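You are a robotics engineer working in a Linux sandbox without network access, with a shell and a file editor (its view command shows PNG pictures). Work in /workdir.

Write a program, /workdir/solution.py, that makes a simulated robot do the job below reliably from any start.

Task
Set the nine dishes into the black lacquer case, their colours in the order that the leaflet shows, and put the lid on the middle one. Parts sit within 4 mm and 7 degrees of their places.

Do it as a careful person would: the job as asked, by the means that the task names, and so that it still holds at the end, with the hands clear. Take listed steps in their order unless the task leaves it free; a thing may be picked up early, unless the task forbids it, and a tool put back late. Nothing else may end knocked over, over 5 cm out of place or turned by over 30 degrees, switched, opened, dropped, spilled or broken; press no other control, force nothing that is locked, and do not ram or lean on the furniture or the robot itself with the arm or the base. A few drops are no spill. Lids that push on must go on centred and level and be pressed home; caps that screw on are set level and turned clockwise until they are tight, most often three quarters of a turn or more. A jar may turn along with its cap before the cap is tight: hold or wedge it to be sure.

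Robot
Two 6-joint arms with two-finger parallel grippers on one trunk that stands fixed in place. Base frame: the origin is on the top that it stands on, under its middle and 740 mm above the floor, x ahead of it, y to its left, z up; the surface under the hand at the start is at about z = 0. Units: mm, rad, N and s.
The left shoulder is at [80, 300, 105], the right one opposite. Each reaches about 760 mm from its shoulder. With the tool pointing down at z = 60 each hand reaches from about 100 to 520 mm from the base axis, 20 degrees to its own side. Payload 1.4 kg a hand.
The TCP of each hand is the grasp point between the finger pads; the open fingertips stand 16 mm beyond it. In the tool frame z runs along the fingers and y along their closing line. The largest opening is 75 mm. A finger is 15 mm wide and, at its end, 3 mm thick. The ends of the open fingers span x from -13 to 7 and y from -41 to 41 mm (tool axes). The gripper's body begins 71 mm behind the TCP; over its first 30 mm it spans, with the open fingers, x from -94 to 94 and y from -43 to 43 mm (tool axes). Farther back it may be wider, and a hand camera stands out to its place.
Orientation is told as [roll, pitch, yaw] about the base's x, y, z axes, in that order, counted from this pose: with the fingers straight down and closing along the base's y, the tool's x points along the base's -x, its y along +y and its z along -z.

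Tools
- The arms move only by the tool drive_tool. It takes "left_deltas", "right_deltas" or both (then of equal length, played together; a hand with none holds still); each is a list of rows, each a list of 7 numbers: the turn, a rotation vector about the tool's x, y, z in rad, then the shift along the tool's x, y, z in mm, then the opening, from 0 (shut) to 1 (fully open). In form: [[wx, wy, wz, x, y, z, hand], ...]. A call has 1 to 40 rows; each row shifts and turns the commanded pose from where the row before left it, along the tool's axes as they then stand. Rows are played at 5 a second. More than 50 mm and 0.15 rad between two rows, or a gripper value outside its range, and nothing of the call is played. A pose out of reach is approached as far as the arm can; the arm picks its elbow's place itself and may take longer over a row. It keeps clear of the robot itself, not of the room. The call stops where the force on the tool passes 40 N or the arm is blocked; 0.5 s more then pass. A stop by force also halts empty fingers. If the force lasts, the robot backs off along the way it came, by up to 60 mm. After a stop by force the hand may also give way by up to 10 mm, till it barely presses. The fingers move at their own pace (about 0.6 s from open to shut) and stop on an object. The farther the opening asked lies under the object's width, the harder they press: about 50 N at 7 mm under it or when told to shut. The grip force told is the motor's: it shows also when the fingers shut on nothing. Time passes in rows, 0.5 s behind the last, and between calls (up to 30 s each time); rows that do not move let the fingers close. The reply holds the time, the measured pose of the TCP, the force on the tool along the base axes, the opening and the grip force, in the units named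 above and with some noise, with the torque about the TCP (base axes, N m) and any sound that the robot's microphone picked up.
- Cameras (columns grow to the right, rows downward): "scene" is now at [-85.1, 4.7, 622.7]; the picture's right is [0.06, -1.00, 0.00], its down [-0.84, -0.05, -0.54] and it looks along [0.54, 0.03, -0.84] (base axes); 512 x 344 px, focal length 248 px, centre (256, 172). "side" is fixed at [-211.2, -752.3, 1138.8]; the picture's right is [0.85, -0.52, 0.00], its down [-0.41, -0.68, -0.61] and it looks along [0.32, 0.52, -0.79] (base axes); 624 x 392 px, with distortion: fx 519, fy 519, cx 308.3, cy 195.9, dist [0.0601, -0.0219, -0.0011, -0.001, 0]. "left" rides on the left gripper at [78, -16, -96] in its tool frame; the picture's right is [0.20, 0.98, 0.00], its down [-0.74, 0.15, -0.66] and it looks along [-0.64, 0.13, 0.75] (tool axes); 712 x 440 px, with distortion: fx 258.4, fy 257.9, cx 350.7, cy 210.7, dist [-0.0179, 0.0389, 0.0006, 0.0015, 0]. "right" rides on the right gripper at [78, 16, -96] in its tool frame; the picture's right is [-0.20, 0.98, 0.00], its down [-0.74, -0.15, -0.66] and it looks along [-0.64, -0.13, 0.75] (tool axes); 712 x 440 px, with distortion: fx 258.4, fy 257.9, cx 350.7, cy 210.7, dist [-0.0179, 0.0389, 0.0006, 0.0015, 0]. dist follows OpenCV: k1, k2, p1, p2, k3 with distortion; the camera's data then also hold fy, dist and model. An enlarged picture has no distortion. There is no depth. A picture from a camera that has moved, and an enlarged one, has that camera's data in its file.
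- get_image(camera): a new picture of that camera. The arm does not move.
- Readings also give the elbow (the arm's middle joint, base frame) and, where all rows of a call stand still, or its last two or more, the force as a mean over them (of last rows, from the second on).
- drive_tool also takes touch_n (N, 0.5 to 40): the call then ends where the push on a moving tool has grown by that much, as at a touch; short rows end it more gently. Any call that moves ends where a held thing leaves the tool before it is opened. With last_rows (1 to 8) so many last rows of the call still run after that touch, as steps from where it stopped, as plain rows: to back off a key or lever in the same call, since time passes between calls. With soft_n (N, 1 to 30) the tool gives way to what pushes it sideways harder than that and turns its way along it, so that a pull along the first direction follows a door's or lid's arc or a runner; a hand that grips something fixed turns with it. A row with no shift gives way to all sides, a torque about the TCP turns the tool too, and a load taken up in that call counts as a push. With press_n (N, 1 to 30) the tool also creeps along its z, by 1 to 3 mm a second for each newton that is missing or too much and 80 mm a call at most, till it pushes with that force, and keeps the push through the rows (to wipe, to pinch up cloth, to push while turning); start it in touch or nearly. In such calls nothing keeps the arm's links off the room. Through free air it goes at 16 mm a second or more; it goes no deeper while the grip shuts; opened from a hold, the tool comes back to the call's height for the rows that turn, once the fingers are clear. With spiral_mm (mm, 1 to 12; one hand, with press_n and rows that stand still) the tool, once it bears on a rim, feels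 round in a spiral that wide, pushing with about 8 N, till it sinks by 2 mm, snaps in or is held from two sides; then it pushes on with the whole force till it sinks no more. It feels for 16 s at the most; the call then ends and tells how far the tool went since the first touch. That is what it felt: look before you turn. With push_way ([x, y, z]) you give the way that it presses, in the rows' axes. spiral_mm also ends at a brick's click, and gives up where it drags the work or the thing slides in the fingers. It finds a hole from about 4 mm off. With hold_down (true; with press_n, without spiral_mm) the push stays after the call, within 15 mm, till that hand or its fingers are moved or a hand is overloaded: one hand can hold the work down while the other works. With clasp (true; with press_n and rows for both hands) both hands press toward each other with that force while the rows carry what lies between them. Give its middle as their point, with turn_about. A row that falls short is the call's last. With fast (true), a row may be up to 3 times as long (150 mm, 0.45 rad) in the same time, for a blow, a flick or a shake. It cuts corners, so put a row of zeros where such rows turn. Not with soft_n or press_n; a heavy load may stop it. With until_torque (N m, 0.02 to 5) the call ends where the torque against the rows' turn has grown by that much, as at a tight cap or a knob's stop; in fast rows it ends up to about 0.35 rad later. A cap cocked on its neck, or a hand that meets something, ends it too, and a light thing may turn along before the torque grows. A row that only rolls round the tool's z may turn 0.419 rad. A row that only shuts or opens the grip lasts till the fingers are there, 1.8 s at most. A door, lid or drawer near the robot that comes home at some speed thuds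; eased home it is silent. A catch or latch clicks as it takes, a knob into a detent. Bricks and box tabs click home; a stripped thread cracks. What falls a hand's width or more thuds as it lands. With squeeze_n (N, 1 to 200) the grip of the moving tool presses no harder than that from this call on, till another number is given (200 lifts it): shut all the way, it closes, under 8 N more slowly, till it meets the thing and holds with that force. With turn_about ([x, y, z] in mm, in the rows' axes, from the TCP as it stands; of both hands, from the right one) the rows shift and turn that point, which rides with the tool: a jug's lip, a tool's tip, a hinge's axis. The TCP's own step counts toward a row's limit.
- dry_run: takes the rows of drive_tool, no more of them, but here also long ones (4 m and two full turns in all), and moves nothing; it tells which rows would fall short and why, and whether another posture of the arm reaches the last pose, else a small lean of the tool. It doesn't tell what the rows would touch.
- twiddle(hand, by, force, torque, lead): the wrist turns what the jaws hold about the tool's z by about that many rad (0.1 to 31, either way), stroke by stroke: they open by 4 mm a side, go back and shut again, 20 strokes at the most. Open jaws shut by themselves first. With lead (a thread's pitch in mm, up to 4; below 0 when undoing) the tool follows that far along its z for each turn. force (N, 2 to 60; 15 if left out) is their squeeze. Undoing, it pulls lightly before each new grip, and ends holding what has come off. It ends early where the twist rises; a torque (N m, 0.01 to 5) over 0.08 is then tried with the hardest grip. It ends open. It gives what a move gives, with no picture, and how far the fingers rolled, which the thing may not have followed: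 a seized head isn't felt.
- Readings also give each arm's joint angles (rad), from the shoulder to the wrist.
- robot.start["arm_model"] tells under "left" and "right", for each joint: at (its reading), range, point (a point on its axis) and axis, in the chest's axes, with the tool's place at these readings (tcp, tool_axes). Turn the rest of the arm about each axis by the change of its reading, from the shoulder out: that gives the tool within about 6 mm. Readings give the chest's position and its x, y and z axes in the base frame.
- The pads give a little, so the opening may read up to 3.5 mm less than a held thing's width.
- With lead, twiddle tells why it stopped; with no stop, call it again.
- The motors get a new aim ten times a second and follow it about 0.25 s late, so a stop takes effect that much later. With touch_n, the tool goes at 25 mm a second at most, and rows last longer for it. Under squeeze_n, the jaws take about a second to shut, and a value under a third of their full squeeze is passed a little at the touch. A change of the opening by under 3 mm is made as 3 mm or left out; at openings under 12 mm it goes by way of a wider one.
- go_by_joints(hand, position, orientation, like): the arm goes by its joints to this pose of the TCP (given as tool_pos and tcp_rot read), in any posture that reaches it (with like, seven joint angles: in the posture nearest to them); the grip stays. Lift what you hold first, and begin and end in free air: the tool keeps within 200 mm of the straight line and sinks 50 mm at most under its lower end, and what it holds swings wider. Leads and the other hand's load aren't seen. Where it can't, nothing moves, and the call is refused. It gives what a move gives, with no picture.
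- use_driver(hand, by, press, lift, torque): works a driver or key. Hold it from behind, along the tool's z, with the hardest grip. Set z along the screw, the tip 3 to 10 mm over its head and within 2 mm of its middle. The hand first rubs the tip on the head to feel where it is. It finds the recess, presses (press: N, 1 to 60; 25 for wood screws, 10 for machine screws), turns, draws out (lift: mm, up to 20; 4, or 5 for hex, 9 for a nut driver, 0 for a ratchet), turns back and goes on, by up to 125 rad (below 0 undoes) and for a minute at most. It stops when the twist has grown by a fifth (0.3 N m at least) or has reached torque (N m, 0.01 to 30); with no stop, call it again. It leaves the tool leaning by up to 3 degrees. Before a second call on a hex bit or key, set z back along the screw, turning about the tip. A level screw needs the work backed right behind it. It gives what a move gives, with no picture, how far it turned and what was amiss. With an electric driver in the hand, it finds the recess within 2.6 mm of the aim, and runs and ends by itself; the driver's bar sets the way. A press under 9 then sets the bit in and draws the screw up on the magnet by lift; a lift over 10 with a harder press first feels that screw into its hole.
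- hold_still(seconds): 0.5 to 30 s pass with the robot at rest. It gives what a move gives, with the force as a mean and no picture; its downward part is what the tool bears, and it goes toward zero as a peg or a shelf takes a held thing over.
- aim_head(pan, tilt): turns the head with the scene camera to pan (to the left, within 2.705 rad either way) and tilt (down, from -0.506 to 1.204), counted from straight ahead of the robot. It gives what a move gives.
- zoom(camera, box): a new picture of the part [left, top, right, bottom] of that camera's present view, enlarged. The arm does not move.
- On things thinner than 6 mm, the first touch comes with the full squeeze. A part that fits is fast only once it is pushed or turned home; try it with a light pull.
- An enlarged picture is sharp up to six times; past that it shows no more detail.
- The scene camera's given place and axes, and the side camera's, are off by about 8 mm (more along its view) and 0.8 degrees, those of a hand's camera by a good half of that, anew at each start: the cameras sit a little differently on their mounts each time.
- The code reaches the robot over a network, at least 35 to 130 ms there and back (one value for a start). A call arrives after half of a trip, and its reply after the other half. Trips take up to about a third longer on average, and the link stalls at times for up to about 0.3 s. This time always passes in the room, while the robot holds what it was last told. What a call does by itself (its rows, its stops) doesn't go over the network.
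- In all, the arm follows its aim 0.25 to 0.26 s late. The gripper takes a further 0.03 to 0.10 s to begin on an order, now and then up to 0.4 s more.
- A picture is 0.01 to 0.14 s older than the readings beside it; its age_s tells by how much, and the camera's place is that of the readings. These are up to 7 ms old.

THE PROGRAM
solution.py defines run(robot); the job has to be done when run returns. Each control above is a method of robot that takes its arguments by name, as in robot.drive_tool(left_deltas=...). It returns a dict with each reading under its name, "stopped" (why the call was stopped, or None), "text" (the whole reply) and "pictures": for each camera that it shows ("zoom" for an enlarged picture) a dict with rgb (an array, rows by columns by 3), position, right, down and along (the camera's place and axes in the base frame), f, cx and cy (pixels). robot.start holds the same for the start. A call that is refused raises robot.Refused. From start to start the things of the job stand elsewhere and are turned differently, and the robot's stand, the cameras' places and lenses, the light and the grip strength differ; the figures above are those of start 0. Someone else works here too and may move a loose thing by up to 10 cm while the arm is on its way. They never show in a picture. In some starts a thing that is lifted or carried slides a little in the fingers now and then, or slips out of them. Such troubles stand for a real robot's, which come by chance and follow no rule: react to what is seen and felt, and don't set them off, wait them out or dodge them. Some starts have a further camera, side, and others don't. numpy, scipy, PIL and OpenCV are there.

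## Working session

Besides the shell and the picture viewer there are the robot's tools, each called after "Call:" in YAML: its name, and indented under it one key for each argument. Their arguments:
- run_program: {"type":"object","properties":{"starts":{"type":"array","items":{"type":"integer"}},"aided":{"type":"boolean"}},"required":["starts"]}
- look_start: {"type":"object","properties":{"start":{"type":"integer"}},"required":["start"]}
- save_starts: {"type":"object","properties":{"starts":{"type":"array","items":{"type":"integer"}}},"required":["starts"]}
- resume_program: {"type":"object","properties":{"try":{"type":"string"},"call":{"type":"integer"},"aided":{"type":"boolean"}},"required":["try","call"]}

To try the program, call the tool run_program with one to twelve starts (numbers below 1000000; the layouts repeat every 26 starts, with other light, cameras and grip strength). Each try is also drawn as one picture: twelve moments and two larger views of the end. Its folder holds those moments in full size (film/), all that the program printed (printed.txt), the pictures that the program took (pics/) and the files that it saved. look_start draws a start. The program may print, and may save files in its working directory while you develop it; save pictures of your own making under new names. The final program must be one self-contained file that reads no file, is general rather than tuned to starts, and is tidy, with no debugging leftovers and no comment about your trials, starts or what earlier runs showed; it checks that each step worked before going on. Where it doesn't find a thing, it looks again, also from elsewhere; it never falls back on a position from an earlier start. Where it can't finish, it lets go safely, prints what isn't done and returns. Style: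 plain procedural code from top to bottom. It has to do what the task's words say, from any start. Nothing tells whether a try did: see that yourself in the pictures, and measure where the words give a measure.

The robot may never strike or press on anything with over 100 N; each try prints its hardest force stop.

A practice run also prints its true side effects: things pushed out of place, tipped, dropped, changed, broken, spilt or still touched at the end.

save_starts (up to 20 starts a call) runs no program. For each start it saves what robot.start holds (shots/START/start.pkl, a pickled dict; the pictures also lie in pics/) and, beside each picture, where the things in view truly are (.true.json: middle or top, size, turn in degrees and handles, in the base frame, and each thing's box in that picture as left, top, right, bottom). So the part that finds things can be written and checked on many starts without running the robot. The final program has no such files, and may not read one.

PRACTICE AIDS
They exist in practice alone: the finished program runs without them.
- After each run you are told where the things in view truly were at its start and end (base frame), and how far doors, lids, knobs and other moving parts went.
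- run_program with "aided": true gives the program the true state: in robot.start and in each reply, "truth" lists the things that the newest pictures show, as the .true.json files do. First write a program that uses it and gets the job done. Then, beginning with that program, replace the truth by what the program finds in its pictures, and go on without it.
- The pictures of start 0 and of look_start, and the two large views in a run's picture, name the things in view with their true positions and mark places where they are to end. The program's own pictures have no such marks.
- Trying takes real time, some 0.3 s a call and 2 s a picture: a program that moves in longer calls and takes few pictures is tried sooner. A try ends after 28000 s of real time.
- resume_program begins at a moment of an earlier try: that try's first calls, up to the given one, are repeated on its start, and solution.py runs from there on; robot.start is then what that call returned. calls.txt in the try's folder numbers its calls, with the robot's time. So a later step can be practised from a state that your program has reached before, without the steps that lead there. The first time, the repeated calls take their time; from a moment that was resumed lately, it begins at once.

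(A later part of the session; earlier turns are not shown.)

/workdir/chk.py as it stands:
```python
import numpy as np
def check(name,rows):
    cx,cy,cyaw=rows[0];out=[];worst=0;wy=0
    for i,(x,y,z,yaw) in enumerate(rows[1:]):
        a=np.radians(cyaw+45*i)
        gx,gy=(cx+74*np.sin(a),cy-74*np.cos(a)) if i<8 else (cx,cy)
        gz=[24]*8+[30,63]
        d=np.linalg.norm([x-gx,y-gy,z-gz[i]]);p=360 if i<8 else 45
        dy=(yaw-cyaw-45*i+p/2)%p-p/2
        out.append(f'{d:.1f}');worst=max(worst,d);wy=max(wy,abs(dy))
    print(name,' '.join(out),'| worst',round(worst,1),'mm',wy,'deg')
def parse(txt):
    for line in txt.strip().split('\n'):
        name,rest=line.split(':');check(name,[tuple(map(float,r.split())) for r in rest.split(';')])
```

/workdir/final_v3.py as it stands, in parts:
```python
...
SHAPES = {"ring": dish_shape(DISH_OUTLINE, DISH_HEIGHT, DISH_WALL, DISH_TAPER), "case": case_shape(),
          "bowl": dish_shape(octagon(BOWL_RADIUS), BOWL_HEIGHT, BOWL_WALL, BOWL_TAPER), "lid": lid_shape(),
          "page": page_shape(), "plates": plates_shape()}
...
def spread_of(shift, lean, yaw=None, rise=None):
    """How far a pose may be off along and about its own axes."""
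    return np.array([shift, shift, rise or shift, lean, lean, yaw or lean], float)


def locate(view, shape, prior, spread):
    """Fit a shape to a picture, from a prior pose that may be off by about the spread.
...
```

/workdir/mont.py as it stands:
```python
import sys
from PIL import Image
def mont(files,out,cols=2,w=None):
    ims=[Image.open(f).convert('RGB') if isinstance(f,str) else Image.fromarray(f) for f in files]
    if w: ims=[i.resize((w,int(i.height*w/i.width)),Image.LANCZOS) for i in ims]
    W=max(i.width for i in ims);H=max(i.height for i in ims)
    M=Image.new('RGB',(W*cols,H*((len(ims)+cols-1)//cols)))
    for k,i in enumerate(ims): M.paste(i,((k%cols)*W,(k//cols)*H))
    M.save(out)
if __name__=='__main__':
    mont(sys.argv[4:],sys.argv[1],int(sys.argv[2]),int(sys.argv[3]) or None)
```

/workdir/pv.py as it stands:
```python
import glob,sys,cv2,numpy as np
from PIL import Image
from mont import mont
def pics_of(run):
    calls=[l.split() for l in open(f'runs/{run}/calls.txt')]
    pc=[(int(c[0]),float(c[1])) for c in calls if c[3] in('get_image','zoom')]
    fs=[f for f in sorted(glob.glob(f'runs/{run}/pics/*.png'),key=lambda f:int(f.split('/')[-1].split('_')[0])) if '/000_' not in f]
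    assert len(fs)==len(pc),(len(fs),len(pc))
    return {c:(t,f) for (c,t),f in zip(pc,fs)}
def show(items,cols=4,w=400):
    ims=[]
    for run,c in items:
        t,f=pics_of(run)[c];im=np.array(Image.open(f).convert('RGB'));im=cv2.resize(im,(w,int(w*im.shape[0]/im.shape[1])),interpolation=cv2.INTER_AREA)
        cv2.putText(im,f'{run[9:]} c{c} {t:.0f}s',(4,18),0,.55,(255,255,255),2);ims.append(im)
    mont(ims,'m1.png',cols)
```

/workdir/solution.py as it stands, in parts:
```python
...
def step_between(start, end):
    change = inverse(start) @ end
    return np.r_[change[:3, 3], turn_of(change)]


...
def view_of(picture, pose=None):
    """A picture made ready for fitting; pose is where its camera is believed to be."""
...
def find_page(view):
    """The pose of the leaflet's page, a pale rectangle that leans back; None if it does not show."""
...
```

Call:
run_program:
  starts: [228,229,231,232,235,237,238,240,242,244,249,251]

```text
start 228: the program ran to its end; ended at 953 s after 503 calls; force stops 0; side effects: none; picture: runs/028_start228/film.png
truly, at the start (base frame, mm): lacquer case middle [315.0, -40.0, 9.0], turned -81.0 degrees; carrot dish middle [170.0, -236.0, 26.0], turned 118.0 degrees; cucumber dish middle [224.0, 162.0, 26.0], turned -77.0 degrees; egg yolk dish middle [175.0, 381.0, 26.0], turned 122.0 degrees; beef dish middle [233.0, -355.0, 26.0], turned 89.0 degrees; egg white dish middle [346.0, -414.0, 26.0], turned -31.0 degrees; pepper dish middle [214.0, 272.0, 26.0], turned 100.0 degrees; mushroom dish middle [167.0, -474.0, 24.0], turned 173.0 degrees; radish dish middle [355.0, 333.0, 26.0], turned 1.0 degrees; wheat wrap dish middle [343.0, 194.0, 32.0], turned -107.0 degrees; inlaid lid middle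 [334.0, -260.0, 24.0], turned -99.0 degrees; dish board middle [261.0, 276.0, 4.0], turned -85.0 degrees; dish board middle [280.0, -353.0, 4.0], turned -87.0 degrees; nine dishes leaflet middle [565.0, -24.0, 133.0], turned -94.0 degrees
truly, at the end (base frame, mm): lacquer case middle [314.0, -40.0, 9.0], turned -81.0 degrees; carrot dish middle [240.0, -52.0, 24.0], turned -81.0 degrees; cucumber dish middle [272.0, -99.0, 24.0], turned -37.0 degrees; egg yolk dish middle [325.0, -113.0, 24.0], turned 8.0 degrees; beef dish middle [373.0, -83.0, 24.0], turned 54.0 degrees; egg white dish middle [386.0, -28.0, 24.0], turned 99.0 degrees; pepper dish middle [358.0, 20.0, 24.0], turned 144.0 degrees; mushroom dish middle [302.0, 33.0, 24.0], turned -171.0 degrees; radish dish middle [255.0, 3.0, 24.0], turned -127.0 degrees; wheat wrap dish middle [314.0, -39.0, 30.0], turned -126.0 degrees; inlaid lid middle [314.0, -39.0, 63.0], turned -36.0 degrees
Done: the nine dishes are in the case and the lid is on the middle one.

start 229: the program ran to its end; ended at 1103 s after 592 calls; force stops 0; side effects: none; picture: runs/028_start229/film.png
truly, at the start (base frame, mm): lacquer case middle [364.0, 67.0, 9.0], turned -84.0 degrees; carrot dish middle [209.0, -191.0, 23.0], turned 39.0 degrees; cucumber dish middle [268.0, 255.0, 26.0], turned -82.0 degrees; egg yolk dish middle [224.0, 474.0, 26.0], turned -97.0 degrees; beef dish middle [293.0, -317.0, 26.0], turned -74.0 degrees; egg white dish middle [385.0, -296.0, 26.0], turned 101.0 degrees; pepper dish middle [271.0, 355.0, 26.0], turned 18.0 degrees; mushroom dish middle [305.0, -414.0, 25.0], turned -6.0 degrees; radish dish middle [332.0, 453.0, 26.0], turned 83.0 degrees;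 wheat wrap dish middle [396.0, 286.0, 32.0], turned 145.0 degrees; inlaid lid middle [389.0, -156.0, 24.0], turned -101.0 degrees; dish board middle [333.0, -247.0, 4.0], turned -89.0 degrees; dish board middle [315.0, 365.0, 4.0], turned -90.0 degrees; nine dishes leaflet middle [616.0, 34.0, 133.0], turned -94.0 degrees
truly, at the end (base frame, mm): lacquer case middle [364.0, 67.0, 9.0], turned -84.0 degrees; carrot dish middle [290.0, 59.0, 24.0], turned -84.0 degrees; cucumber dish middle [317.0, 11.0, 24.0], turned -40.0 degrees; egg yolk dish middle [371.0, -6.0, 24.0], turned 6.0 degrees; beef dish middle [422.0, 22.0, 24.0], turned 51.0 degrees; egg white dish middle [437.0, 75.0, 24.0], turned 96.0 degrees; pepper dish middle [410.0, 126.0, 24.0], turned 141.0 degrees; mushroom dish middle [358.0, 142.0, 24.0], turned -174.0 degrees; radish dish middle [308.0, 116.0, 24.0], turned -129.0 degrees; wheat wrap dish middle [366.0, 69.0, 30.0], turned 141.0 degrees; inlaid lid middle [365.0, 70.0, 63.0], turned -84.0 degrees
Done: the nine dishes are in the case and the lid is on the middle one.

start 231: the program ran to its end; ended at 807 s after 471 calls; force stops 0; side effects: none; picture: runs/028_start231/film.png
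truly, at the start (base frame, mm): lacquer case middle [324.0, 0.0, 9.0], turned -87.0 degrees; carrot dish middle [226.0, -189.0, 26.0], turned 165.0 degrees; cucumber dish middle [271.0, 202.0, 26.0], turned -83.0 degrees; egg yolk dish middle [232.0, 474.0, 26.0], turned -67.0 degrees; beef dish middle [279.0, -325.0, 26.0], turned 29.0 degrees; egg white dish middle [381.0, -344.0, 26.0], turned 105.0 degrees; pepper dish middle [272.0, 312.0, 26.0], turned 94.0 degrees; mushroom dish middle [274.0, -449.0, 26.0], turned 132.0 degrees; radish dish middle [369.0, 388.0, 26.0], turned 155.0 degrees; wheat wrap dish middle [393.0, 216.0, 32.0], turned 78.0 degrees; inlaid lid middle [384.0, -216.0, 24.0], turned 10.0 degrees; dish board middle [325.0, -299.0, 4.0], turned -85.0 degrees; dish board middle [319.0, 312.0, 4.0], turned -91.0 degrees; nine dishes leaflet middle [596.0, 122.0, 133.0], turned -89.0 degrees
truly, at the end (base frame, mm): lacquer case middle [324.0, 0.0, 9.0], turned -87.0 degrees; carrot dish middle [251.0, -5.0, 24.0], turned -88.0 degrees; cucumber dish middle [275.0, -54.0, 24.0], turned -43.0 degrees; egg yolk dish middle [329.0, -73.0, 24.0], turned 3.0 degrees; beef dish middle [378.0, -50.0, 24.0], turned 48.0 degrees; egg white dish middle [398.0, 5.0, 24.0], turned 93.0 degrees; pepper dish middle [374.0, 54.0, 24.0], turned 138.0 degrees; mushroom dish middle [321.0, 74.0, 24.0], turned -177.0 degrees; radish dish middle [270.0, 51.0, 24.0], turned -132.0 degrees; wheat wrap dish middle [325.0, 0.0, 30.0], turned 47.0 degrees; inlaid lid middle [324.0, 0.0, 63.0], turned 47.0 degrees
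Done: the nine dishes are in the case and the lid is on the middle one.

start 232: the program ran to its end; ended at 827 s after 474 calls; force stops 0; side effects: none; picture: runs/028_start232/film.png
truly, at the start (base frame, mm): lacquer case middle [335.0, 10.0, 9.0], turned -90.0 degrees; carrot dish middle [251.0, -160.0, 26.0], turned 27.0 degrees; cucumber dish middle [287.0, 192.0, 26.0], turned -73.0 degrees; egg yolk dish middle [352.0, 465.0, 26.0], turned -132.0 degrees; beef dish middle [263.0, -293.0, 26.0], turned 83.0 degrees; egg white dish middle [359.0, -348.0, 26.0], turned 97.0 degrees; pepper dish middle [270.0, 301.0, 26.0], turned 104.0 degrees; mushroom dish middle [313.0, -475.0, 23.0], turned 152.0 degrees; radish dish middle [423.0, 340.0, 25.0], turned 0.0 degrees; wheat wrap dish middle [388.0, 229.0, 32.0], turned -71.0 degrees; inlaid lid middle [373.0, -233.0, 24.0], turned 67.0 degrees; dish board middle [316.0, 308.0, 4.0], turned -81.0 degrees; dish board middle [310.0, -295.0, 4.0], turned -93.0 degrees; nine dishes leaflet middle [589.0, 28.0, 133.0], turned -97.0 degrees
truly, at the end (base frame, mm): lacquer case middle [335.0, 10.0, 9.0], turned -90.0 degrees; carrot dish middle [261.0, 11.0, 24.0], turned -90.0 degrees; cucumber dish middle [283.0, -43.0, 24.0], turned -45.0 degrees; egg yolk dish middle [336.0, -64.0, 24.0], turned 0.0 degrees; beef dish middle [388.0, -41.0, 24.0], turned 45.0 degrees; egg white dish middle [409.0, 10.0, 24.0], turned 91.0 degrees; pepper dish middle [388.0, 62.0, 24.0], turned 136.0 degrees; mushroom dish middle [337.0, 83.0, 24.0], turned -179.0 degrees; radish dish middle [283.0, 62.0, 24.0], turned -135.0 degrees; wheat wrap dish middle [336.0, 11.0, 30.0], turned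 -134.0 degrees; inlaid lid middle [335.0, 10.0, 63.0], turned 90.0 degrees
Done: the nine dishes are in the case and the lid is on the middle one.

start 235: the program ran to its end; ended at 912 s after 517 calls; force stops 0; side effects: none; picture: runs/028_start235/film.png
truly, at the start (base frame, mm): lacquer case middle [302.0, -42.0, 9.0], turned -94.0 degrees; carrot dish middle [180.0, -264.0, 26.0], turned 142.0 degrees; cucumber dish middle [222.0, 159.0, 26.0], turned -84.0 degrees; egg yolk dish middle [208.0, 421.0, 26.0], turned 8.0 degrees; beef dish middle [215.0, -380.0, 26.0], turned 46.0 degrees; egg white dish middle [317.0, -395.0, 26.0], turned 100.0 degrees; pepper dish middle [251.0, 301.0, 26.0], turned 83.0 degrees; mushroom dish middle [258.0, -521.0, 23.0], turned 154.0 degrees; radish dish middle [351.0, 407.0, 26.0], turned 67.0 degrees; wheat wrap dish middle [327.0, 176.0, 32.0], turned -82.0 degrees; inlaid lid middle [323.0, -255.0, 24.0], turned -102.0 degrees; dish board middle [272.0, 268.0, 4.0], turned -92.0 degrees; dish board middle [265.0, -345.0, 4.0], turned -90.0 degrees; nine dishes leaflet middle [568.0, 73.0, 133.0], turned -94.0 degrees
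truly, at the end (base frame, mm): lacquer case middle [302.0, -42.0, 9.0], turned -94.0 degrees; carrot dish middle [229.0, -37.0, 24.0], turned -94.0 degrees; cucumber dish middle [245.0, -89.0, 24.0], turned -49.0 degrees; egg yolk dish middle [296.0, -115.0, 24.0], turned -4.0 degrees; beef dish middle [352.0, -97.0, 24.0], turned 41.0 degrees; egg white dish middle [376.0, -47.0, 24.0], turned 86.0 degrees; pepper dish middle [358.0, 7.0, 24.0], turned 132.0 degrees; mushroom dish middle [308.0, 32.0, 24.0], turned 176.0 degrees; radish dish middle [254.0, 15.0, 24.0], turned -139.0 degrees; wheat wrap dish middle [302.0, -42.0, 30.0], turned -140.0 degrees; inlaid lid middle [302.0, -43.0, 63.0], turned -49.0 degrees; dish board middle [265.0, -345.0, 4.0], turned -90.0 degrees
Done: the nine dishes are in the case and the lid is on the middle one.

start 237: the program ran to its end; ended at 1033 s after 629 calls; force stops 0; side effects: none; picture: runs/028_start237/film.png
truly, at the start (base frame, mm): lacquer case middle [269.0, 8.0, 9.0], turned -90.0 degrees; carrot dish middle [218.0, -185.0, 26.0], turned -96.0 degrees; cucumber dish middle [220.0, 202.0, 26.0], turned -85.0 degrees; egg yolk dish middle [191.0, 487.0, 24.0], turned 166.0 degrees; beef dish middle [218.0, -295.0, 26.0], turned 86.0 degrees; egg white dish middle [337.0, -333.0, 26.0], turned 107.0 degrees; pepper dish middle [225.0, 312.0, 26.0], turned 92.0 degrees; mushroom dish middle [197.0, -442.0, 26.0], turned 83.0 degrees; radish dish middle [379.0, 385.0, 26.0], turned -48.0 degrees; wheat wrap dish middle [338.0, 200.0, 32.0], turned -171.0 degrees; inlaid lid middle [323.0, -205.0, 24.0], turned -102.0 degrees; dish board middle [272.0, 310.0, 4.0], turned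 -93.0 degrees; dish board middle [265.0, -295.0, 4.0], turned -90.0 degrees; nine dishes leaflet middle [524.0, 35.0, 133.0], turned -95.0 degrees
truly, at the end (base frame, mm): lacquer case middle [270.0, 8.0, 9.0], turned -90.0 degrees; carrot dish middle [197.0, 8.0, 24.0], turned -91.0 degrees; cucumber dish middle [218.0, -43.0, 25.0], turned -47.0 degrees; egg yolk dish middle [268.0, -66.0, 24.0], turned -1.0 degrees; beef dish middle [322.0, -45.0, 24.0], turned 45.0 degrees; egg white dish middle [343.0, 8.0, 24.0], turned 90.0 degrees; pepper dish middle [322.0, 60.0, 24.0], turned 135.0 degrees; mushroom dish middle [271.0, 82.0, 24.0], turned -180.0 degrees; radish dish middle [218.0, 61.0, 24.0], turned -136.0 degrees; wheat wrap dish middle [271.0, 9.0, 30.0], turned 134.0 degrees; inlaid lid middle [270.0, 9.0, 63.0], turned -135.0 degrees
Done: the nine dishes are in the case and the lid is on the middle one.

start 238: the program ran to its end; ended at 838 s after 463 calls; force stops 0; side effects: none; picture: runs/028_start238/film.png
truly, at the start (base frame, mm): lacquer case middle [367.0, -47.0, 9.0], turned -95.0 degrees; carrot dish middle [270.0, -253.0, 26.0], turned -179.0 degrees; cucumber dish middle [265.0, 167.0, 26.0], turned -79.0 degrees; egg yolk dish middle [238.0, 420.0, 26.0], turned -84.0 degrees; beef dish middle [268.0, -345.0, 26.0], turned 86.0 degrees; egg white dish middle [367.0, -395.0, 26.0], turned 100.0 degrees; pepper dish middle [258.0, 276.0, 26.0], turned 98.0 degrees; mushroom dish middle [235.0, -452.0, 26.0], turned 119.0 degrees; radish dish middle [385.0, 348.0, 26.0], turned -162.0 degrees; wheat wrap dish middle [382.0, 175.0, 32.0], turned 167.0 degrees; inlaid lid middle [373.0, -255.0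, 24.0], turned -102.0 degrees; dish board middle [305.0, 279.0, 4.0], turned -87.0 degrees; dish board middle [315.0, -345.0, 4.0], turned -90.0 degrees; nine dishes leaflet middle [615.0, -51.0, 133.0], turned -87.0 degrees
truly, at the end (base frame, mm): lacquer case middle [367.0, -47.0, 9.0], turned -95.0 degrees; carrot dish middle [294.0, -40.0, 24.0], turned -94.0 degrees; cucumber dish middle [312.0, -95.0, 24.0], turned -50.0 degrees; egg yolk dish middle [362.0, -119.0, 24.0], turned -5.0 degrees; beef dish middle [415.0, -102.0, 24.0], turned 40.0 degrees; egg white dish middle [442.0, -52.0, 24.0], turned 86.0 degrees; pepper dish middle [424.0, 1.0, 24.0], turned 131.0 degrees; mushroom dish middle [373.0, 27.0, 24.0], turned 176.0 degrees; radish dish middle [319.0, 10.0, 24.0], turned -140.0 degrees; wheat wrap dish middle [366.0, -47.0, 30.0], turned 175.0 degrees; inlaid lid middle [366.0, -48.0, 63.0], turned -50.0 degrees
Done: the nine dishes are in the case and the lid is on the middle one.

start 240: the program ran to its end; ended at 723 s after 396 calls; force stops 0; side effects: none; picture: runs/028_start240/film.png
truly, at the start (base frame, mm): lacquer case middle [264.0, 57.0, 9.0], turned -98.0 degrees; carrot dish middle [154.0, -144.0, 26.0], turned -121.0 degrees; cucumber dish middle [231.0, 267.0, 26.0], turned -83.0 degrees; egg yolk dish middle [270.0, 525.0, 26.0], turned 4.0 degrees; beef dish middle [224.0, -259.0, 26.0], turned 90.0 degrees; egg white dish middle [326.0, -301.0, 26.0], turned 104.0 degrees; pepper dish middle [234.0, 377.0, 26.0], turned 94.0 degrees; mushroom dish middle [227.0, -354.0, 26.0], turned -163.0 degrees; radish dish middle [334.0, 425.0, 26.0], turned 84.0 degrees; wheat wrap dish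 middle [336.0, 284.0, 32.0], turned -81.0 degrees; inlaid lid middle [322.0, -161.0, 24.0], turned -98.0 degrees; nine dishes leaflet middle [518.0, 172.0, 133.0], turned -93.0 degrees; dish board middle [271.0, -255.0, 4.0], turned -86.0 degrees; dish board middle [281.0, 376.0, 4.0], turned -91.0 degrees
truly, at the end (base frame, mm): lacquer case middle [264.0, 57.0, 9.0], turned -98.0 degrees; carrot dish middle [191.0, 67.0, 24.0], turned -98.0 degrees; cucumber dish middle [206.0, 11.0, 24.0], turned -53.0 degrees; egg yolk dish middle [256.0, -17.0, 24.0], turned -7.0 degrees; beef dish middle [310.0, -2.0, 24.0], turned 38.0 degrees; egg white dish middle [338.0, 47.0, 24.0], turned 83.0 degrees; pepper dish middle [323.0, 102.0, 24.0], turned 128.0 degrees; mushroom dish middle [273.0, 130.0, 24.0], turned 173.0 degrees; radish dish middle [220.0, 114.0, 24.0], turned -141.0 degrees; wheat wrap dish middle [265.0, 57.0, 30.0], turned -97.0 degrees; inlaid lid middle [264.0, 57.0, 63.0], turned -52.0 degrees; dish board middle [281.0, 376.0, 4.0], turned -91.0 degrees
Done: the nine dishes are in the case and the lid is on the middle one.

start 242: the program ran to its end; ended at 980 s after 526 calls; force stops 0; side effects: none; picture: runs/028_start242/film.png
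truly, at the start (base frame, mm): lacquer case middle [292.0, 21.0, 9.0], turned -89.0 degrees; carrot dish middle [187.0, -162.0, 26.0], turned 92.0 degrees; cucumber dish middle [218.0, 205.0, 26.0], turned -82.0 degrees; egg yolk dish middle [140.0, 465.0, 23.0], turned 108.0 degrees; beef dish middle [223.0, -298.0, 26.0], turned 91.0 degrees; egg white dish middle [326.0, -340.0, 26.0], turned 105.0 degrees; pepper dish middle [241.0, 325.0, 26.0], turned 168.0 degrees; mushroom dish middle [275.0, -449.0, 26.0], turned 158.0 degrees; radish dish middle [310.0, 492.0, 23.0], turned -55.0 degrees; wheat wrap dish middle [345.0, 223.0, 32.0], turned 177.0 degrees; inlaid lid middle [334.0, -212.0, 24.0], turned -75.0 degrees; dish board middle [270.0, -294.0, 4.0], turned -85.0 degrees; dish board middle [265.0, 315.0, 4.0], turned -90.0 degrees; nine dishes leaflet middle [552.0, -39.0, 133.0], turned -94.0 degrees
truly, at the end (base frame, mm): lacquer case middle [292.0, 21.0, 9.0], turned -89.0 degrees; carrot dish middle [219.0, 19.0, 24.0], turned -89.0 degrees; cucumber dish middle [241.0, -31.0, 24.0], turned -44.0 degrees; egg yolk dish middle [293.0, -51.0, 24.0], turned 1.0 degrees; beef dish middle [345.0, -30.0, 24.0], turned 46.0 degrees; egg white dish middle [365.0, 23.0, 24.0], turned 90.0 degrees; pepper dish middle [345.0, 74.0, 24.0], turned 136.0 degrees; mushroom dish middle [290.0, 95.0, 24.0], turned -178.0 degrees; radish dish middle [239.0, 73.0, 24.0], turned -134.0 degrees; wheat wrap dish middle [292.0, 21.0, 30.0], turned 136.0 degrees; inlaid lid middle [291.0, 21.0, 63.0], turned -44.0 degrees
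Done: the nine dishes are in the case and the lid is on the middle one.

start 244: the program ran to its end; ended at 829 s after 449 calls; force stops 0; side effects: none; picture: runs/028_start244/film.png
truly, at the start (base frame, mm): lacquer case middle [343.0, 3.0, 9.0], turned -94.0 degrees; carrot dish middle [219.0, -184.0, 26.0], turned -112.0 degrees; cucumber dish middle [270.0, 209.0, 26.0], turned -87.0 degrees; egg yolk dish middle [372.0, 475.0, 26.0], turned 115.0 degrees; beef dish middle [264.0, -300.0, 26.0], turned 85.0 degrees; egg white dish middle [362.0, -352.0, 26.0], turned 99.0 degrees; pepper dish middle [280.0, 318.0, 26.0], turned 90.0 degrees; mushroom dish middle [326.0, -469.0, 25.0], turned -67.0 degrees; radish dish middle [205.0, 458.0, 22.0], turned 53.0 degrees; wheat wrap dish middle [377.0, 220.0, 32.0], turned -85.0 degrees; inlaid lid middle [370.0, -212.0, 24.0], turned -103.0 degrees; dish board middle [327.0, 314.0, 4.0], turned -95.0 degrees; dish board middle [311.0, -301.0, 4.0], turned -91.0 degrees; nine dishes leaflet middle [603.0, -55.0, 133.0], turned -85.0 degrees
truly, at the end (base frame, mm): lacquer case middle [343.0, 3.0, 9.0], turned -94.0 degrees; carrot dish middle [269.0, 11.0, 24.0], turned -94.0 degrees; cucumber dish middle [287.0, -45.0, 24.0], turned -50.0 degrees; egg yolk dish middle [338.0, -69.0, 24.0], turned -5.0 degrees; beef dish middle [391.0, -52.0, 24.0], turned 41.0 degrees; egg white dish middle [417.0, -3.0, 24.0], turned 86.0 degrees; pepper dish middle [399.0, 51.0, 24.0], turned 131.0 degrees; mushroom dish middle [348.0, 77.0, 24.0], turned 176.0 degrees; radish dish middle [294.0, 59.0, 24.0], turned -139.0 degrees; wheat wrap dish middle [343.0, 4.0, 30.0], turned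 -139.0 degrees; inlaid lid middle [344.0, 4.0, 63.0], turned -94.0 degrees
Done: the nine dishes are in the case and the lid is on the middle one.

start 249: the program ran to its end; ended at 761 s after 437 calls; force stops 0; side effects: none; picture: runs/028_start249/film.png
truly, at the start (base frame, mm): lacquer case middle [270.0, -42.0, 9.0], turned -94.0 degrees; carrot dish middle [230.0, -232.0, 26.0], turned -100.0 degrees; cucumber dish middle [215.0, 156.0, 26.0], turned -88.0 degrees; egg yolk dish middle [213.0, 375.0, 26.0], turned 161.0 degrees; beef dish middle [223.0, -342.0, 26.0], turned 82.0 degrees; egg white dish middle [349.0, -413.0, 26.0], turned -93.0 degrees; pepper dish middle [226.0, 266.0, 26.0], turned 89.0 degrees; mushroom dish middle [157.0, -478.0, 26.0], turned 117.0 degrees; radish dish middle [376.0, 352.0, 26.0], turned -30.0 degrees; wheat wrap dish middle [337.0, 167.0, 32.0], turned 123.0 degrees; inlaid lid middle [334.0, -259.0, 24.0], turned -106.0 degrees; dish board middle [273.0, 261.0, 4.0], turned -96.0 degrees; dish board middle [269.0, -345.0, 4.0], turned -94.0 degrees; nine dishes leaflet middle [535.0, -13.0, 133.0], turned -90.0 degrees
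truly, at the end (base frame, mm): lacquer case middle [270.0, -42.0, 9.0], turned -94.0 degrees; carrot dish middle [197.0, -37.0, 24.0], turned -94.0 degrees; cucumber dish middle [215.0, -90.0, 24.0], turned -49.0 degrees; egg yolk dish middle [265.0, -116.0, 24.0], turned -4.0 degrees; beef dish middle [319.0, -98.0, 24.0], turned 41.0 degrees; egg white dish middle [344.0, -45.0, 24.0], turned 86.0 degrees; pepper dish middle [325.0, 6.0, 24.0], turned 131.0 degrees; mushroom dish middle [276.0, 32.0, 24.0], turned 176.0 degrees; radish dish middle [222.0, 13.0, 24.0], turned -139.0 degrees; wheat wrap dish middle [270.0, -43.0, 30.0], turned 131.0 degrees; inlaid lid middle [269.0, -43.0, 63.0], turned -49.0 degrees; dish board middle [269.0, -345.0, 4.0], turned -94.0 degrees
Done: the nine dishes are in the case and the lid is on the middle one.

start 251: the program ran to its end; ended at 1112 s after 627 calls; force stops 0; side effects: none; picture: runs/028_start251/film.png
truly, at the start (base frame, mm): lacquer case middle [324.0, 76.0, 9.0], turned -85.0 degrees; carrot dish middle [195.0, -111.0, 23.0], turned 138.0 degrees; cucumber dish middle [267.0, 261.0, 26.0], turned 99.0 degrees; egg yolk dish middle [293.0, 496.0, 26.0], turned -102.0 degrees; beef dish middle [275.0, -276.0, 26.0], turned 88.0 degrees; egg white dish middle [367.0, -295.0, 26.0], turned 100.0 degrees; pepper dish middle [285.0, 386.0, 26.0], turned 91.0 degrees; mushroom dish middle [268.0, -403.0, 26.0], turned 86.0 degrees; radish dish middle [393.0, 449.0, 26.0], turned 40.0 degrees; wheat wrap dish middle [383.0, 288.0, 32.0], turned -84.0 degrees; inlaid lid middle [373.0, -155.0, 24.0], turned -102.0 degrees; dish board middle [315.0, -245.0, 4.0], turned -90.0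 degrees; dish board middle [332.0, 382.0, 4.0], turned -94.0 degrees; nine dishes leaflet middle [564.0, 131.0, 133.0], turned -91.0 degrees
truly, at the end (base frame, mm): lacquer case middle [324.0, 76.0, 9.0], turned -85.0 degrees; carrot dish middle [249.0, 71.0, 24.0], turned -85.0 degrees; cucumber dish middle [277.0, 21.0, 24.0], turned -40.0 degrees; egg yolk dish middle [331.0, 3.0, 24.0], turned 5.0 degrees; beef dish middle [380.0, 29.0, 24.0], turned 50.0 degrees; egg white dish middle [398.0, 84.0, 24.0], turned 95.0 degrees; pepper dish middle [371.0, 133.0, 24.0], turned 141.0 degrees; mushroom dish middle [318.0, 150.0, 24.0], turned -175.0 degrees; radish dish middle [268.0, 124.0, 24.0], turned -131.0 degrees; wheat wrap dish middle [324.0, 77.0, 30.0], turned -129.0 degrees; inlaid lid middle [324.0, 77.0, 63.0], turned -85.0 degrees
Done: the nine dishes are in the case and the lid is on the middle one.
```

```bash
cd /workdir && md5sum solution.py final_v3.py runs/028_start228/solution.py && python3 - <<'E'
from chk import parse
parse('''
228:314 -40 -81;240 -52 24 -81;272 -99 24 -37;325 -113 24 8;373 -83 24 54;386 -28 24 99;358 20 24 144;302 33 24 -171;255 3 24 -127;314 -39 30 -126;314 -39 63 -36
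229:364 67 -84;290 59 24 -84;317 11 24 -40;371 -6 24 6;422 22 24 51;437 75 24 96;410 126 24 141;358 142 24 -174;308 116 24 -129;366 69 30 141;365 70 63 -84
231:324 0 -87;251 -5 24 -88;275 -54 24 -43;329 -73 24 3;378 -50 24 48;398 5 24 93;374 54 24 138;321 74 24 -177;270 51 24 -132;325 0 30 47;324 0 63 47
232:335 10 -90;261 11 24 -90;283 -43 24 -45;336 -64 24 0;388 -41 24 45;409 10 24 91;388 62 24 136;337 83 24 -179;283 62 24 -135;336 11 30 -134;335 10 63 90
235:302 -42 -94;229 -37 24 -94;245 -89 24 -49;296 -115 24 -4;352 -97 24 41;376 -47 24 86;358 7 24 132;308 32 24 176;254 15 24 -139;302 -42 30 -140;302 -43 63 -49
237:270 8 -90;197 8 24 -91;218 -43 25 -47;268 -66 24 -1;322 -45 24 45;343 8 24 90;322 60 24 135;271 82 24 -180;218 61 24 -136;271 9 30 134;270 9 63 -135
238:367 -47 -95;294 -40 24 -94;312 -95 24 -50;362 -119 24 -5;415 -102 24 40;442 -52 24 86;424 1 24 131;373 27 24 176;319 10 24 -140;366 -47 30 175;366 -48 63 -50
240:264 57 -98;191 67 24 -98;206 11 24 -53;256 -17 24 -7;310 -2 24 38;338 47 24 83;323 102 24 128;273 130 24 173;220 114 24 -141;265 57 30 -97;264 57 63 -52
242:292 21 -89;219 19 24 -89;241 -31 24 -44;293 -51 24 1;345 -30 24 46;365 23 24 90;345 74 24 136;290 95 24 -178;239 73 24 -134;292 21 30 136;291 21 63 -44
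244:343 3 -94;269 11 24 -94;287 -45 24 -50;338 -69 24 -5;391 -52 24 41;417 -3 24 86;399 51 24 131;348 77 24 176;294 59 24 -139;343 4 30 -139;344 4 63 -94
249:270 -42 -94;197 -37 24 -94;215 -90 24 -49;265 -116 24 -4;319 -98 24 41;344 -45 24 86;325 6 24 131;276 32 24 176;222 13 24 -139;270 -43 30 131;269 -43 63 -49
251:324 76 -85;249 71 24 -85;277 21 24 -40;331 3 24 5;380 29 24 50;398 84 24 95;371 133 24 141;318 150 24 -175;268 124 24 -131;324 77 30 -129;324 77 63 -85
''')
E
cat > t60.py <<'E'
import json,glob,os,sys,numpy as np,cv2
from PIL import Image
import final_v3 as S
from pv import pics_of
from mont import mont
def load(f):
    j=json.load(open(f.replace('.png','.json')));j['rgb']=np.array(Image.open(f).convert('RGB'));return j
ims=[]
for r in sorted(glob.glob(f'runs/{sys.argv[1]}_*')):
    run=os.path.basename(r);p=pics_of(run);sc=[(t,f) for c,(t,f) in p.items() if 'scene' in f]
    first=next(x for x in sc if x[0]>24);last=sc[-1];P=[]
    for t,f in(first,last):
        pg=S.find_page(S.view_of(load(f)));P.append(pg)
    calls=[l.split() for l in open(r+'/calls.txt')]
    s=S.step_between(*P)
    print(run,f'scene at {first[0]:.0f}s and {last[0]:.0f}s of {calls[-1][1]}s; leaflet moved {np.linalg.norm(s[:3]):.1f} mm {np.degrees(np.linalg.norm(s[3:])):.1f} deg;',
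          'go_by_joints at',[c[0] for c in calls if c[3]=='go_by_joints'],'head',sum(c[3]=='aim_head' for c in calls))
    a,b=(load(f)['rgb'][40:300] for _,f in(first,last));im=np.concatenate([a[:,60:452],b[:,60:452]],1).copy()
    cv2.putText(im,run[9:],(4,18),0,.6,(255,255,255),2);ims.append(im)
mont(ims,'m1.png',2)
E
python3 t60.py 028
```

```text
6836bbcf0fddce6bd7323ab15077a077  solution.py
6836bbcf0fddce6bd7323ab15077a077  final_v3.py
6836bbcf0fddce6bd7323ab15077a077  runs/028_start228/solution.py
228 1.0 1.7 0.6 1.0 1.2 0.5 0.4 1.0 1.0 1.0 | worst 1.7 mm 1.0 deg
229 0.5 1.6 0.9 1.6 0.7 1.6 2.2 2.9 2.8 3.2 | worst 3.2 mm 1.0 deg
231 1.4 1.1 1.4 1.1 1.1 1.1 0.9 1.8 1.0 0.0 | worst 1.8 mm 1.0 deg
232 1.0 0.7 1.0 1.5 0.0 0.7 2.2 0.5 1.4 0.0 | worst 2.2 mm 1.0 deg
235 0.8 1.9 1.2 1.7 0.2 0.5 0.9 1.3 0.0 1.0 | worst 1.9 mm 1.0 deg
237 1.0 1.7 2.0 0.7 1.0 0.5 1.0 0.7 1.4 1.0 | worst 2.0 mm 2.0 deg
238 0.9 1.7 2.2 1.7 1.9 0.5 0.5 0.5 1.0 1.4 | worst 2.2 mm 1.0 deg
240 0.4 1.8 2.4 1.5 0.8 0.5 1.3 2.2 1.0 0.0 | worst 2.4 mm 2.0 deg
242 1.2 1.3 2.0 0.5 1.2 1.6 0.7 0.6 0.0 1.0 | worst 2.0 mm 1.0 deg
244 2.8 0.6 1.8 1.0 0.9 0.6 0.2 0.5 1.0 1.4 | worst 2.8 mm 1.0 deg
249 0.8 1.0 0.2 0.5 2.2 1.0 0.9 1.0 1.0 1.4 | worst 2.2 mm 0 deg
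251 1.9 1.8 0.9 0.9 1.6 0.6 0.5 0.8 1.0 1.0 | worst 1.9 mm 1.0 deg
028_start228 scene at 25s and 952s of 952.6s; leaflet moved 2.8 mm 2.2 deg; go_by_joints at ['403'] head 3
028_start229 scene at 25s and 1103s of 1102.8s; leaflet moved 0.1 mm 0.0 deg; go_by_joints at [] head 3
028_start231 scene at 26s and 807s of 806.7s; leaflet moved 0.0 mm 0.0 deg; go_by_joints at ['394'] head 3
028_start232 scene at 25s and 827s of 826.7s; leaflet moved 0.1 mm 0.0 deg; go_by_joints at [] head 3
028_start235 scene at 24s and 912s of 911.6s; leaflet moved 0.1 mm 0.0 deg; go_by_joints at [] head 3
028_start237 scene at 26s and 1033s of 1033.2s; leaflet moved 0.1 mm 0.0 deg; go_by_joints at [] head 3
028_start238 scene at 24s and 837s of 837.5s; leaflet moved 0.5 mm 0.1 deg; go_by_joints at [] head 3
028_start240 scene at 26s and 723s of 723.4s; leaflet moved 0.1 mm 0.0 deg; go_by_joints at [] head 3
028_start242 scene at 25s and 980s of 979.8s; leaflet moved 0.0 mm 0.0 deg; go_by_joints at [] head 3
028_start244 scene at 24s and 829s of 829.3s; leaflet moved 0.0 mm 0.0 deg; go_by_joints at [] head 3
028_start249 scene at 25s and 761s of 761.2s; leaflet moved 0.0 mm 0.0 deg; go_by_joints at [] head 3
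028_start251 scene at 24s and 1112s of 1112.2s; leaflet moved 0.1 mm 0.0 deg; go_by_joints at ['159'] head 3
```

View /workdir/m1.png

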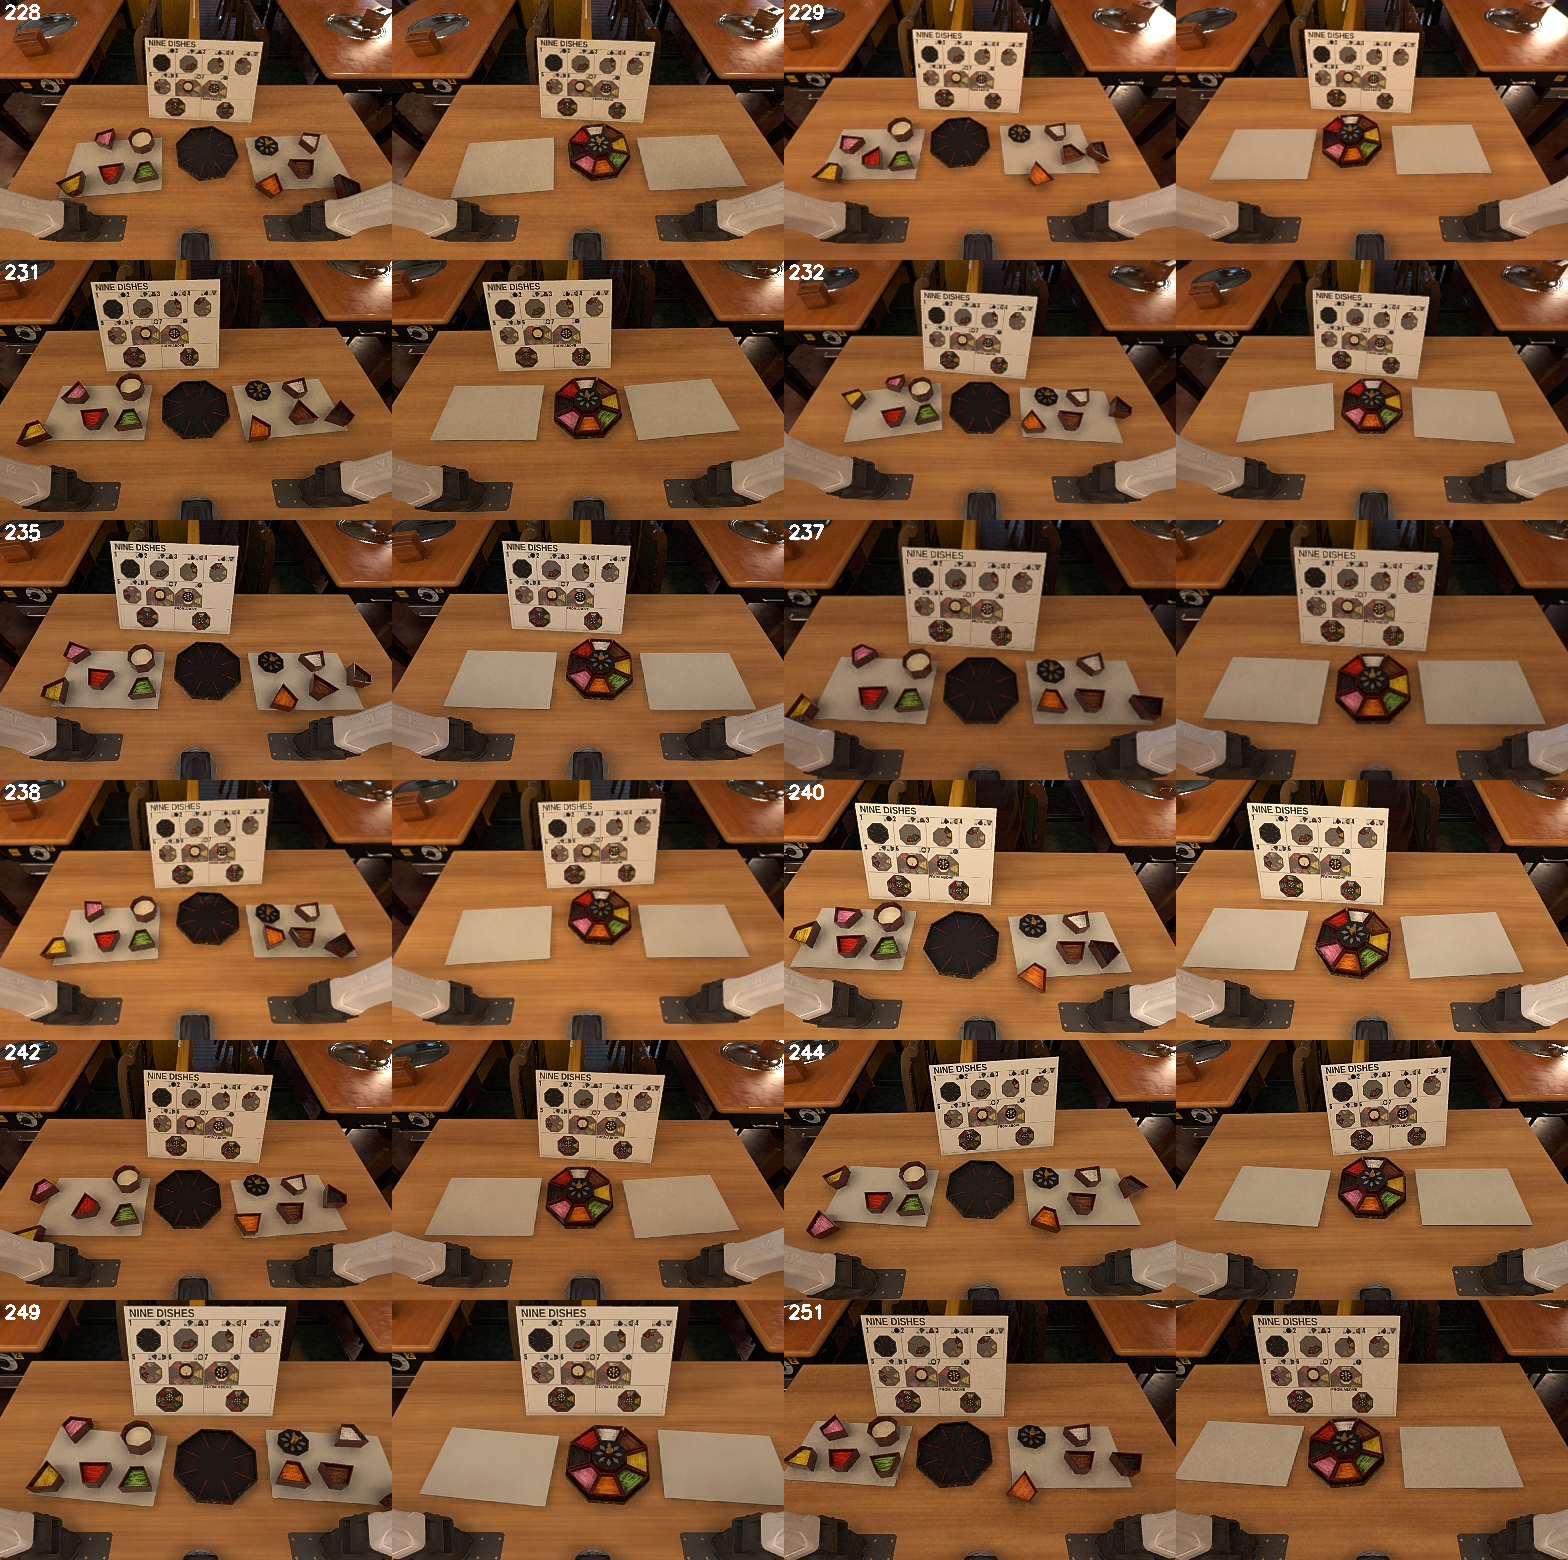

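```bash
cd /workdir && python3 - <<'E'
import json,numpy as np
from PIL import Image
import final_v3 as S
from pv import *
def load(f):
    j=json.load(open(f.replace('.png','.json')));j['rgb']=np.array(Image.open(f).convert('RGB'));return j
p=pics_of('028_start228');sc=[(t,f) for c,(t,f) in p.items() if 'scene' in f and t>24]
ref=S.find_page(S.view_of(load(sc[-1][1])))
for t,f in sc:
    pose,q,_=S.locate(S.view_of(load(f)),S.SHAPES['page'],ref,S.spread_of(3,.01));s=S.step_between(ref,pose)
    print(f'{t:.0f}s q{q:.2f} {np.linalg.norm(s[:3]):.1f}mm {np.degrees(np.linalg.norm(s[3:])):.1f}deg',end=' | ')
print()
items=[]
for run,c in(('028_start228',403),('028_start231',394),('028_start251',159)):
    p=pics_of(run);b=[k for k in p if k<c][-2:];a=[k for k in p if k>c and 'zoom' in p[k][1]][1:2]
    calls=[l.split() for l in open(f'runs/{run}/calls.txt')]
    print(run,[(x[0],x[1],x[3][:5]) for x in calls if c-10<=int(x[0])<=c+1])
    items+=[(run,k) for k in b+a]
show(items,3,520)
E
```

```text
25s q0.96 0.8mm 0.3deg | 27s q0.96 0.9mm 0.3deg | 57s q0.96 0.9mm 0.3deg | 59s q0.96 0.9mm 0.3deg | 129s q0.96 0.9mm 0.3deg | 205s q0.96 0.8mm 0.3deg | 207s q0.96 0.8mm 0.3deg | 265s q0.96 0.9mm 0.3deg | 346s q0.96 0.9mm 0.3deg | 412s q0.96 0.9mm 0.3deg | 485s q0.96 0.9mm 0.3deg | 557s q0.96 0.9mm 0.3deg | 645s q0.96 0.9mm 0.3deg | 715s q0.96 0.9mm 0.3deg | 756s q0.96 0.9mm 0.3deg | 825s q0.96 0.9mm 0.3deg | 897s q0.96 0.9mm 0.3deg | 952s q0.96 0.9mm 0.3deg | 
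028_start228 [('393', '731.4', 'drive'), ('394', '731.5', 'get_i'), ('395', '733.3', 'drive'), ('396', '733.4', 'get_i'), ('397', '735.5', 'drive'), ('398', '738.3', 'drive'), ('399', '738.5', 'get_i'), ('400', '741.5', 'drive'), ('401', '750.2', 'drive'), ('402', '754.9', 'drive'), ('403', '755.7', 'go_by'), ('404', '755.9', 'get_i')]
028_start231 [('384', '667.6', 'drive'), ('385', '667.7', 'get_i'), ('386', '669.3', 'drive'), ('387', '669.4', 'get_i'), ('388', '671.2', 'drive'), ('389', '673.2', 'drive'), ('390', '674.3', 'drive'), ('391', '674.4', 'get_i'), ('392', '683.1', 'drive'), ('393', '687.2', 'drive'), ('394', '688.0', 'go_by'), ('395', '688.0', 'get_i')]
028_start251 [('149', '254.7', 'drive'), ('150', '254.8', 'get_i'), ('151', '257.1', 'drive'), ('152', '259.9', 'drive'), ('153', '260.0', 'get_i'), ('154', '260.2', 'get_i'), ('155', '262.7', 'drive'), ('156', '262.8', 'get_i'), ('157', '271.7', 'drive'), ('158', '275.8', 'drive'), ('159', '276.6', 'go_by'), ('160', '276.8', 'get_i')]
```

View /workdir/m1.png

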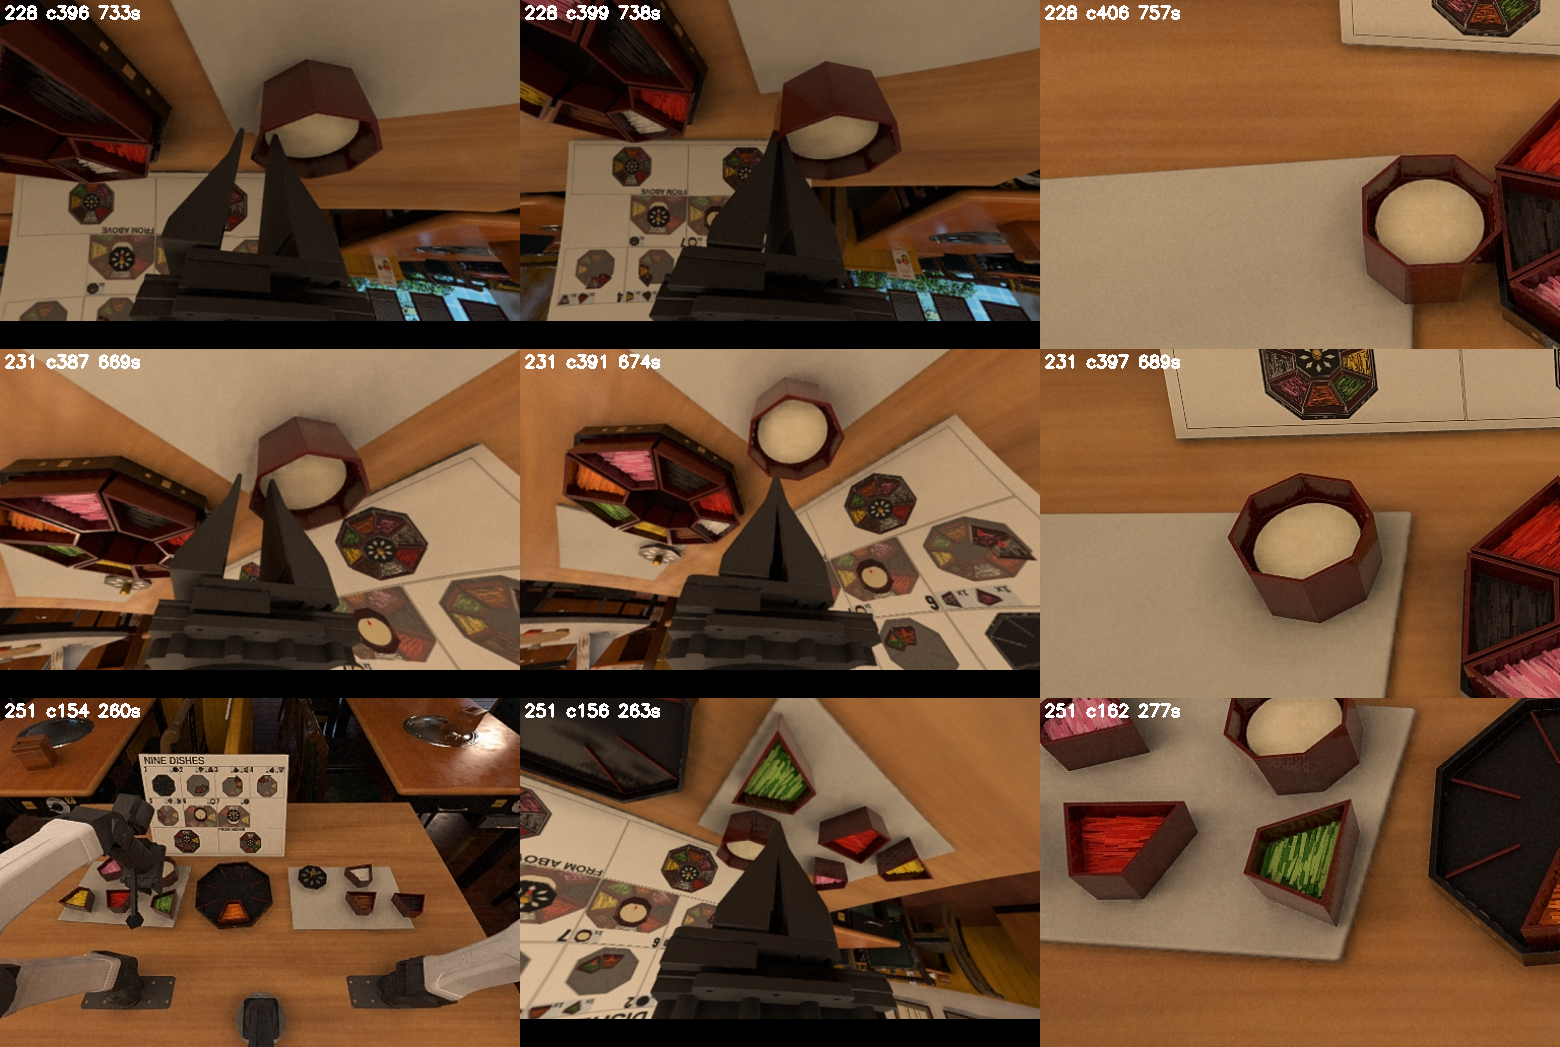

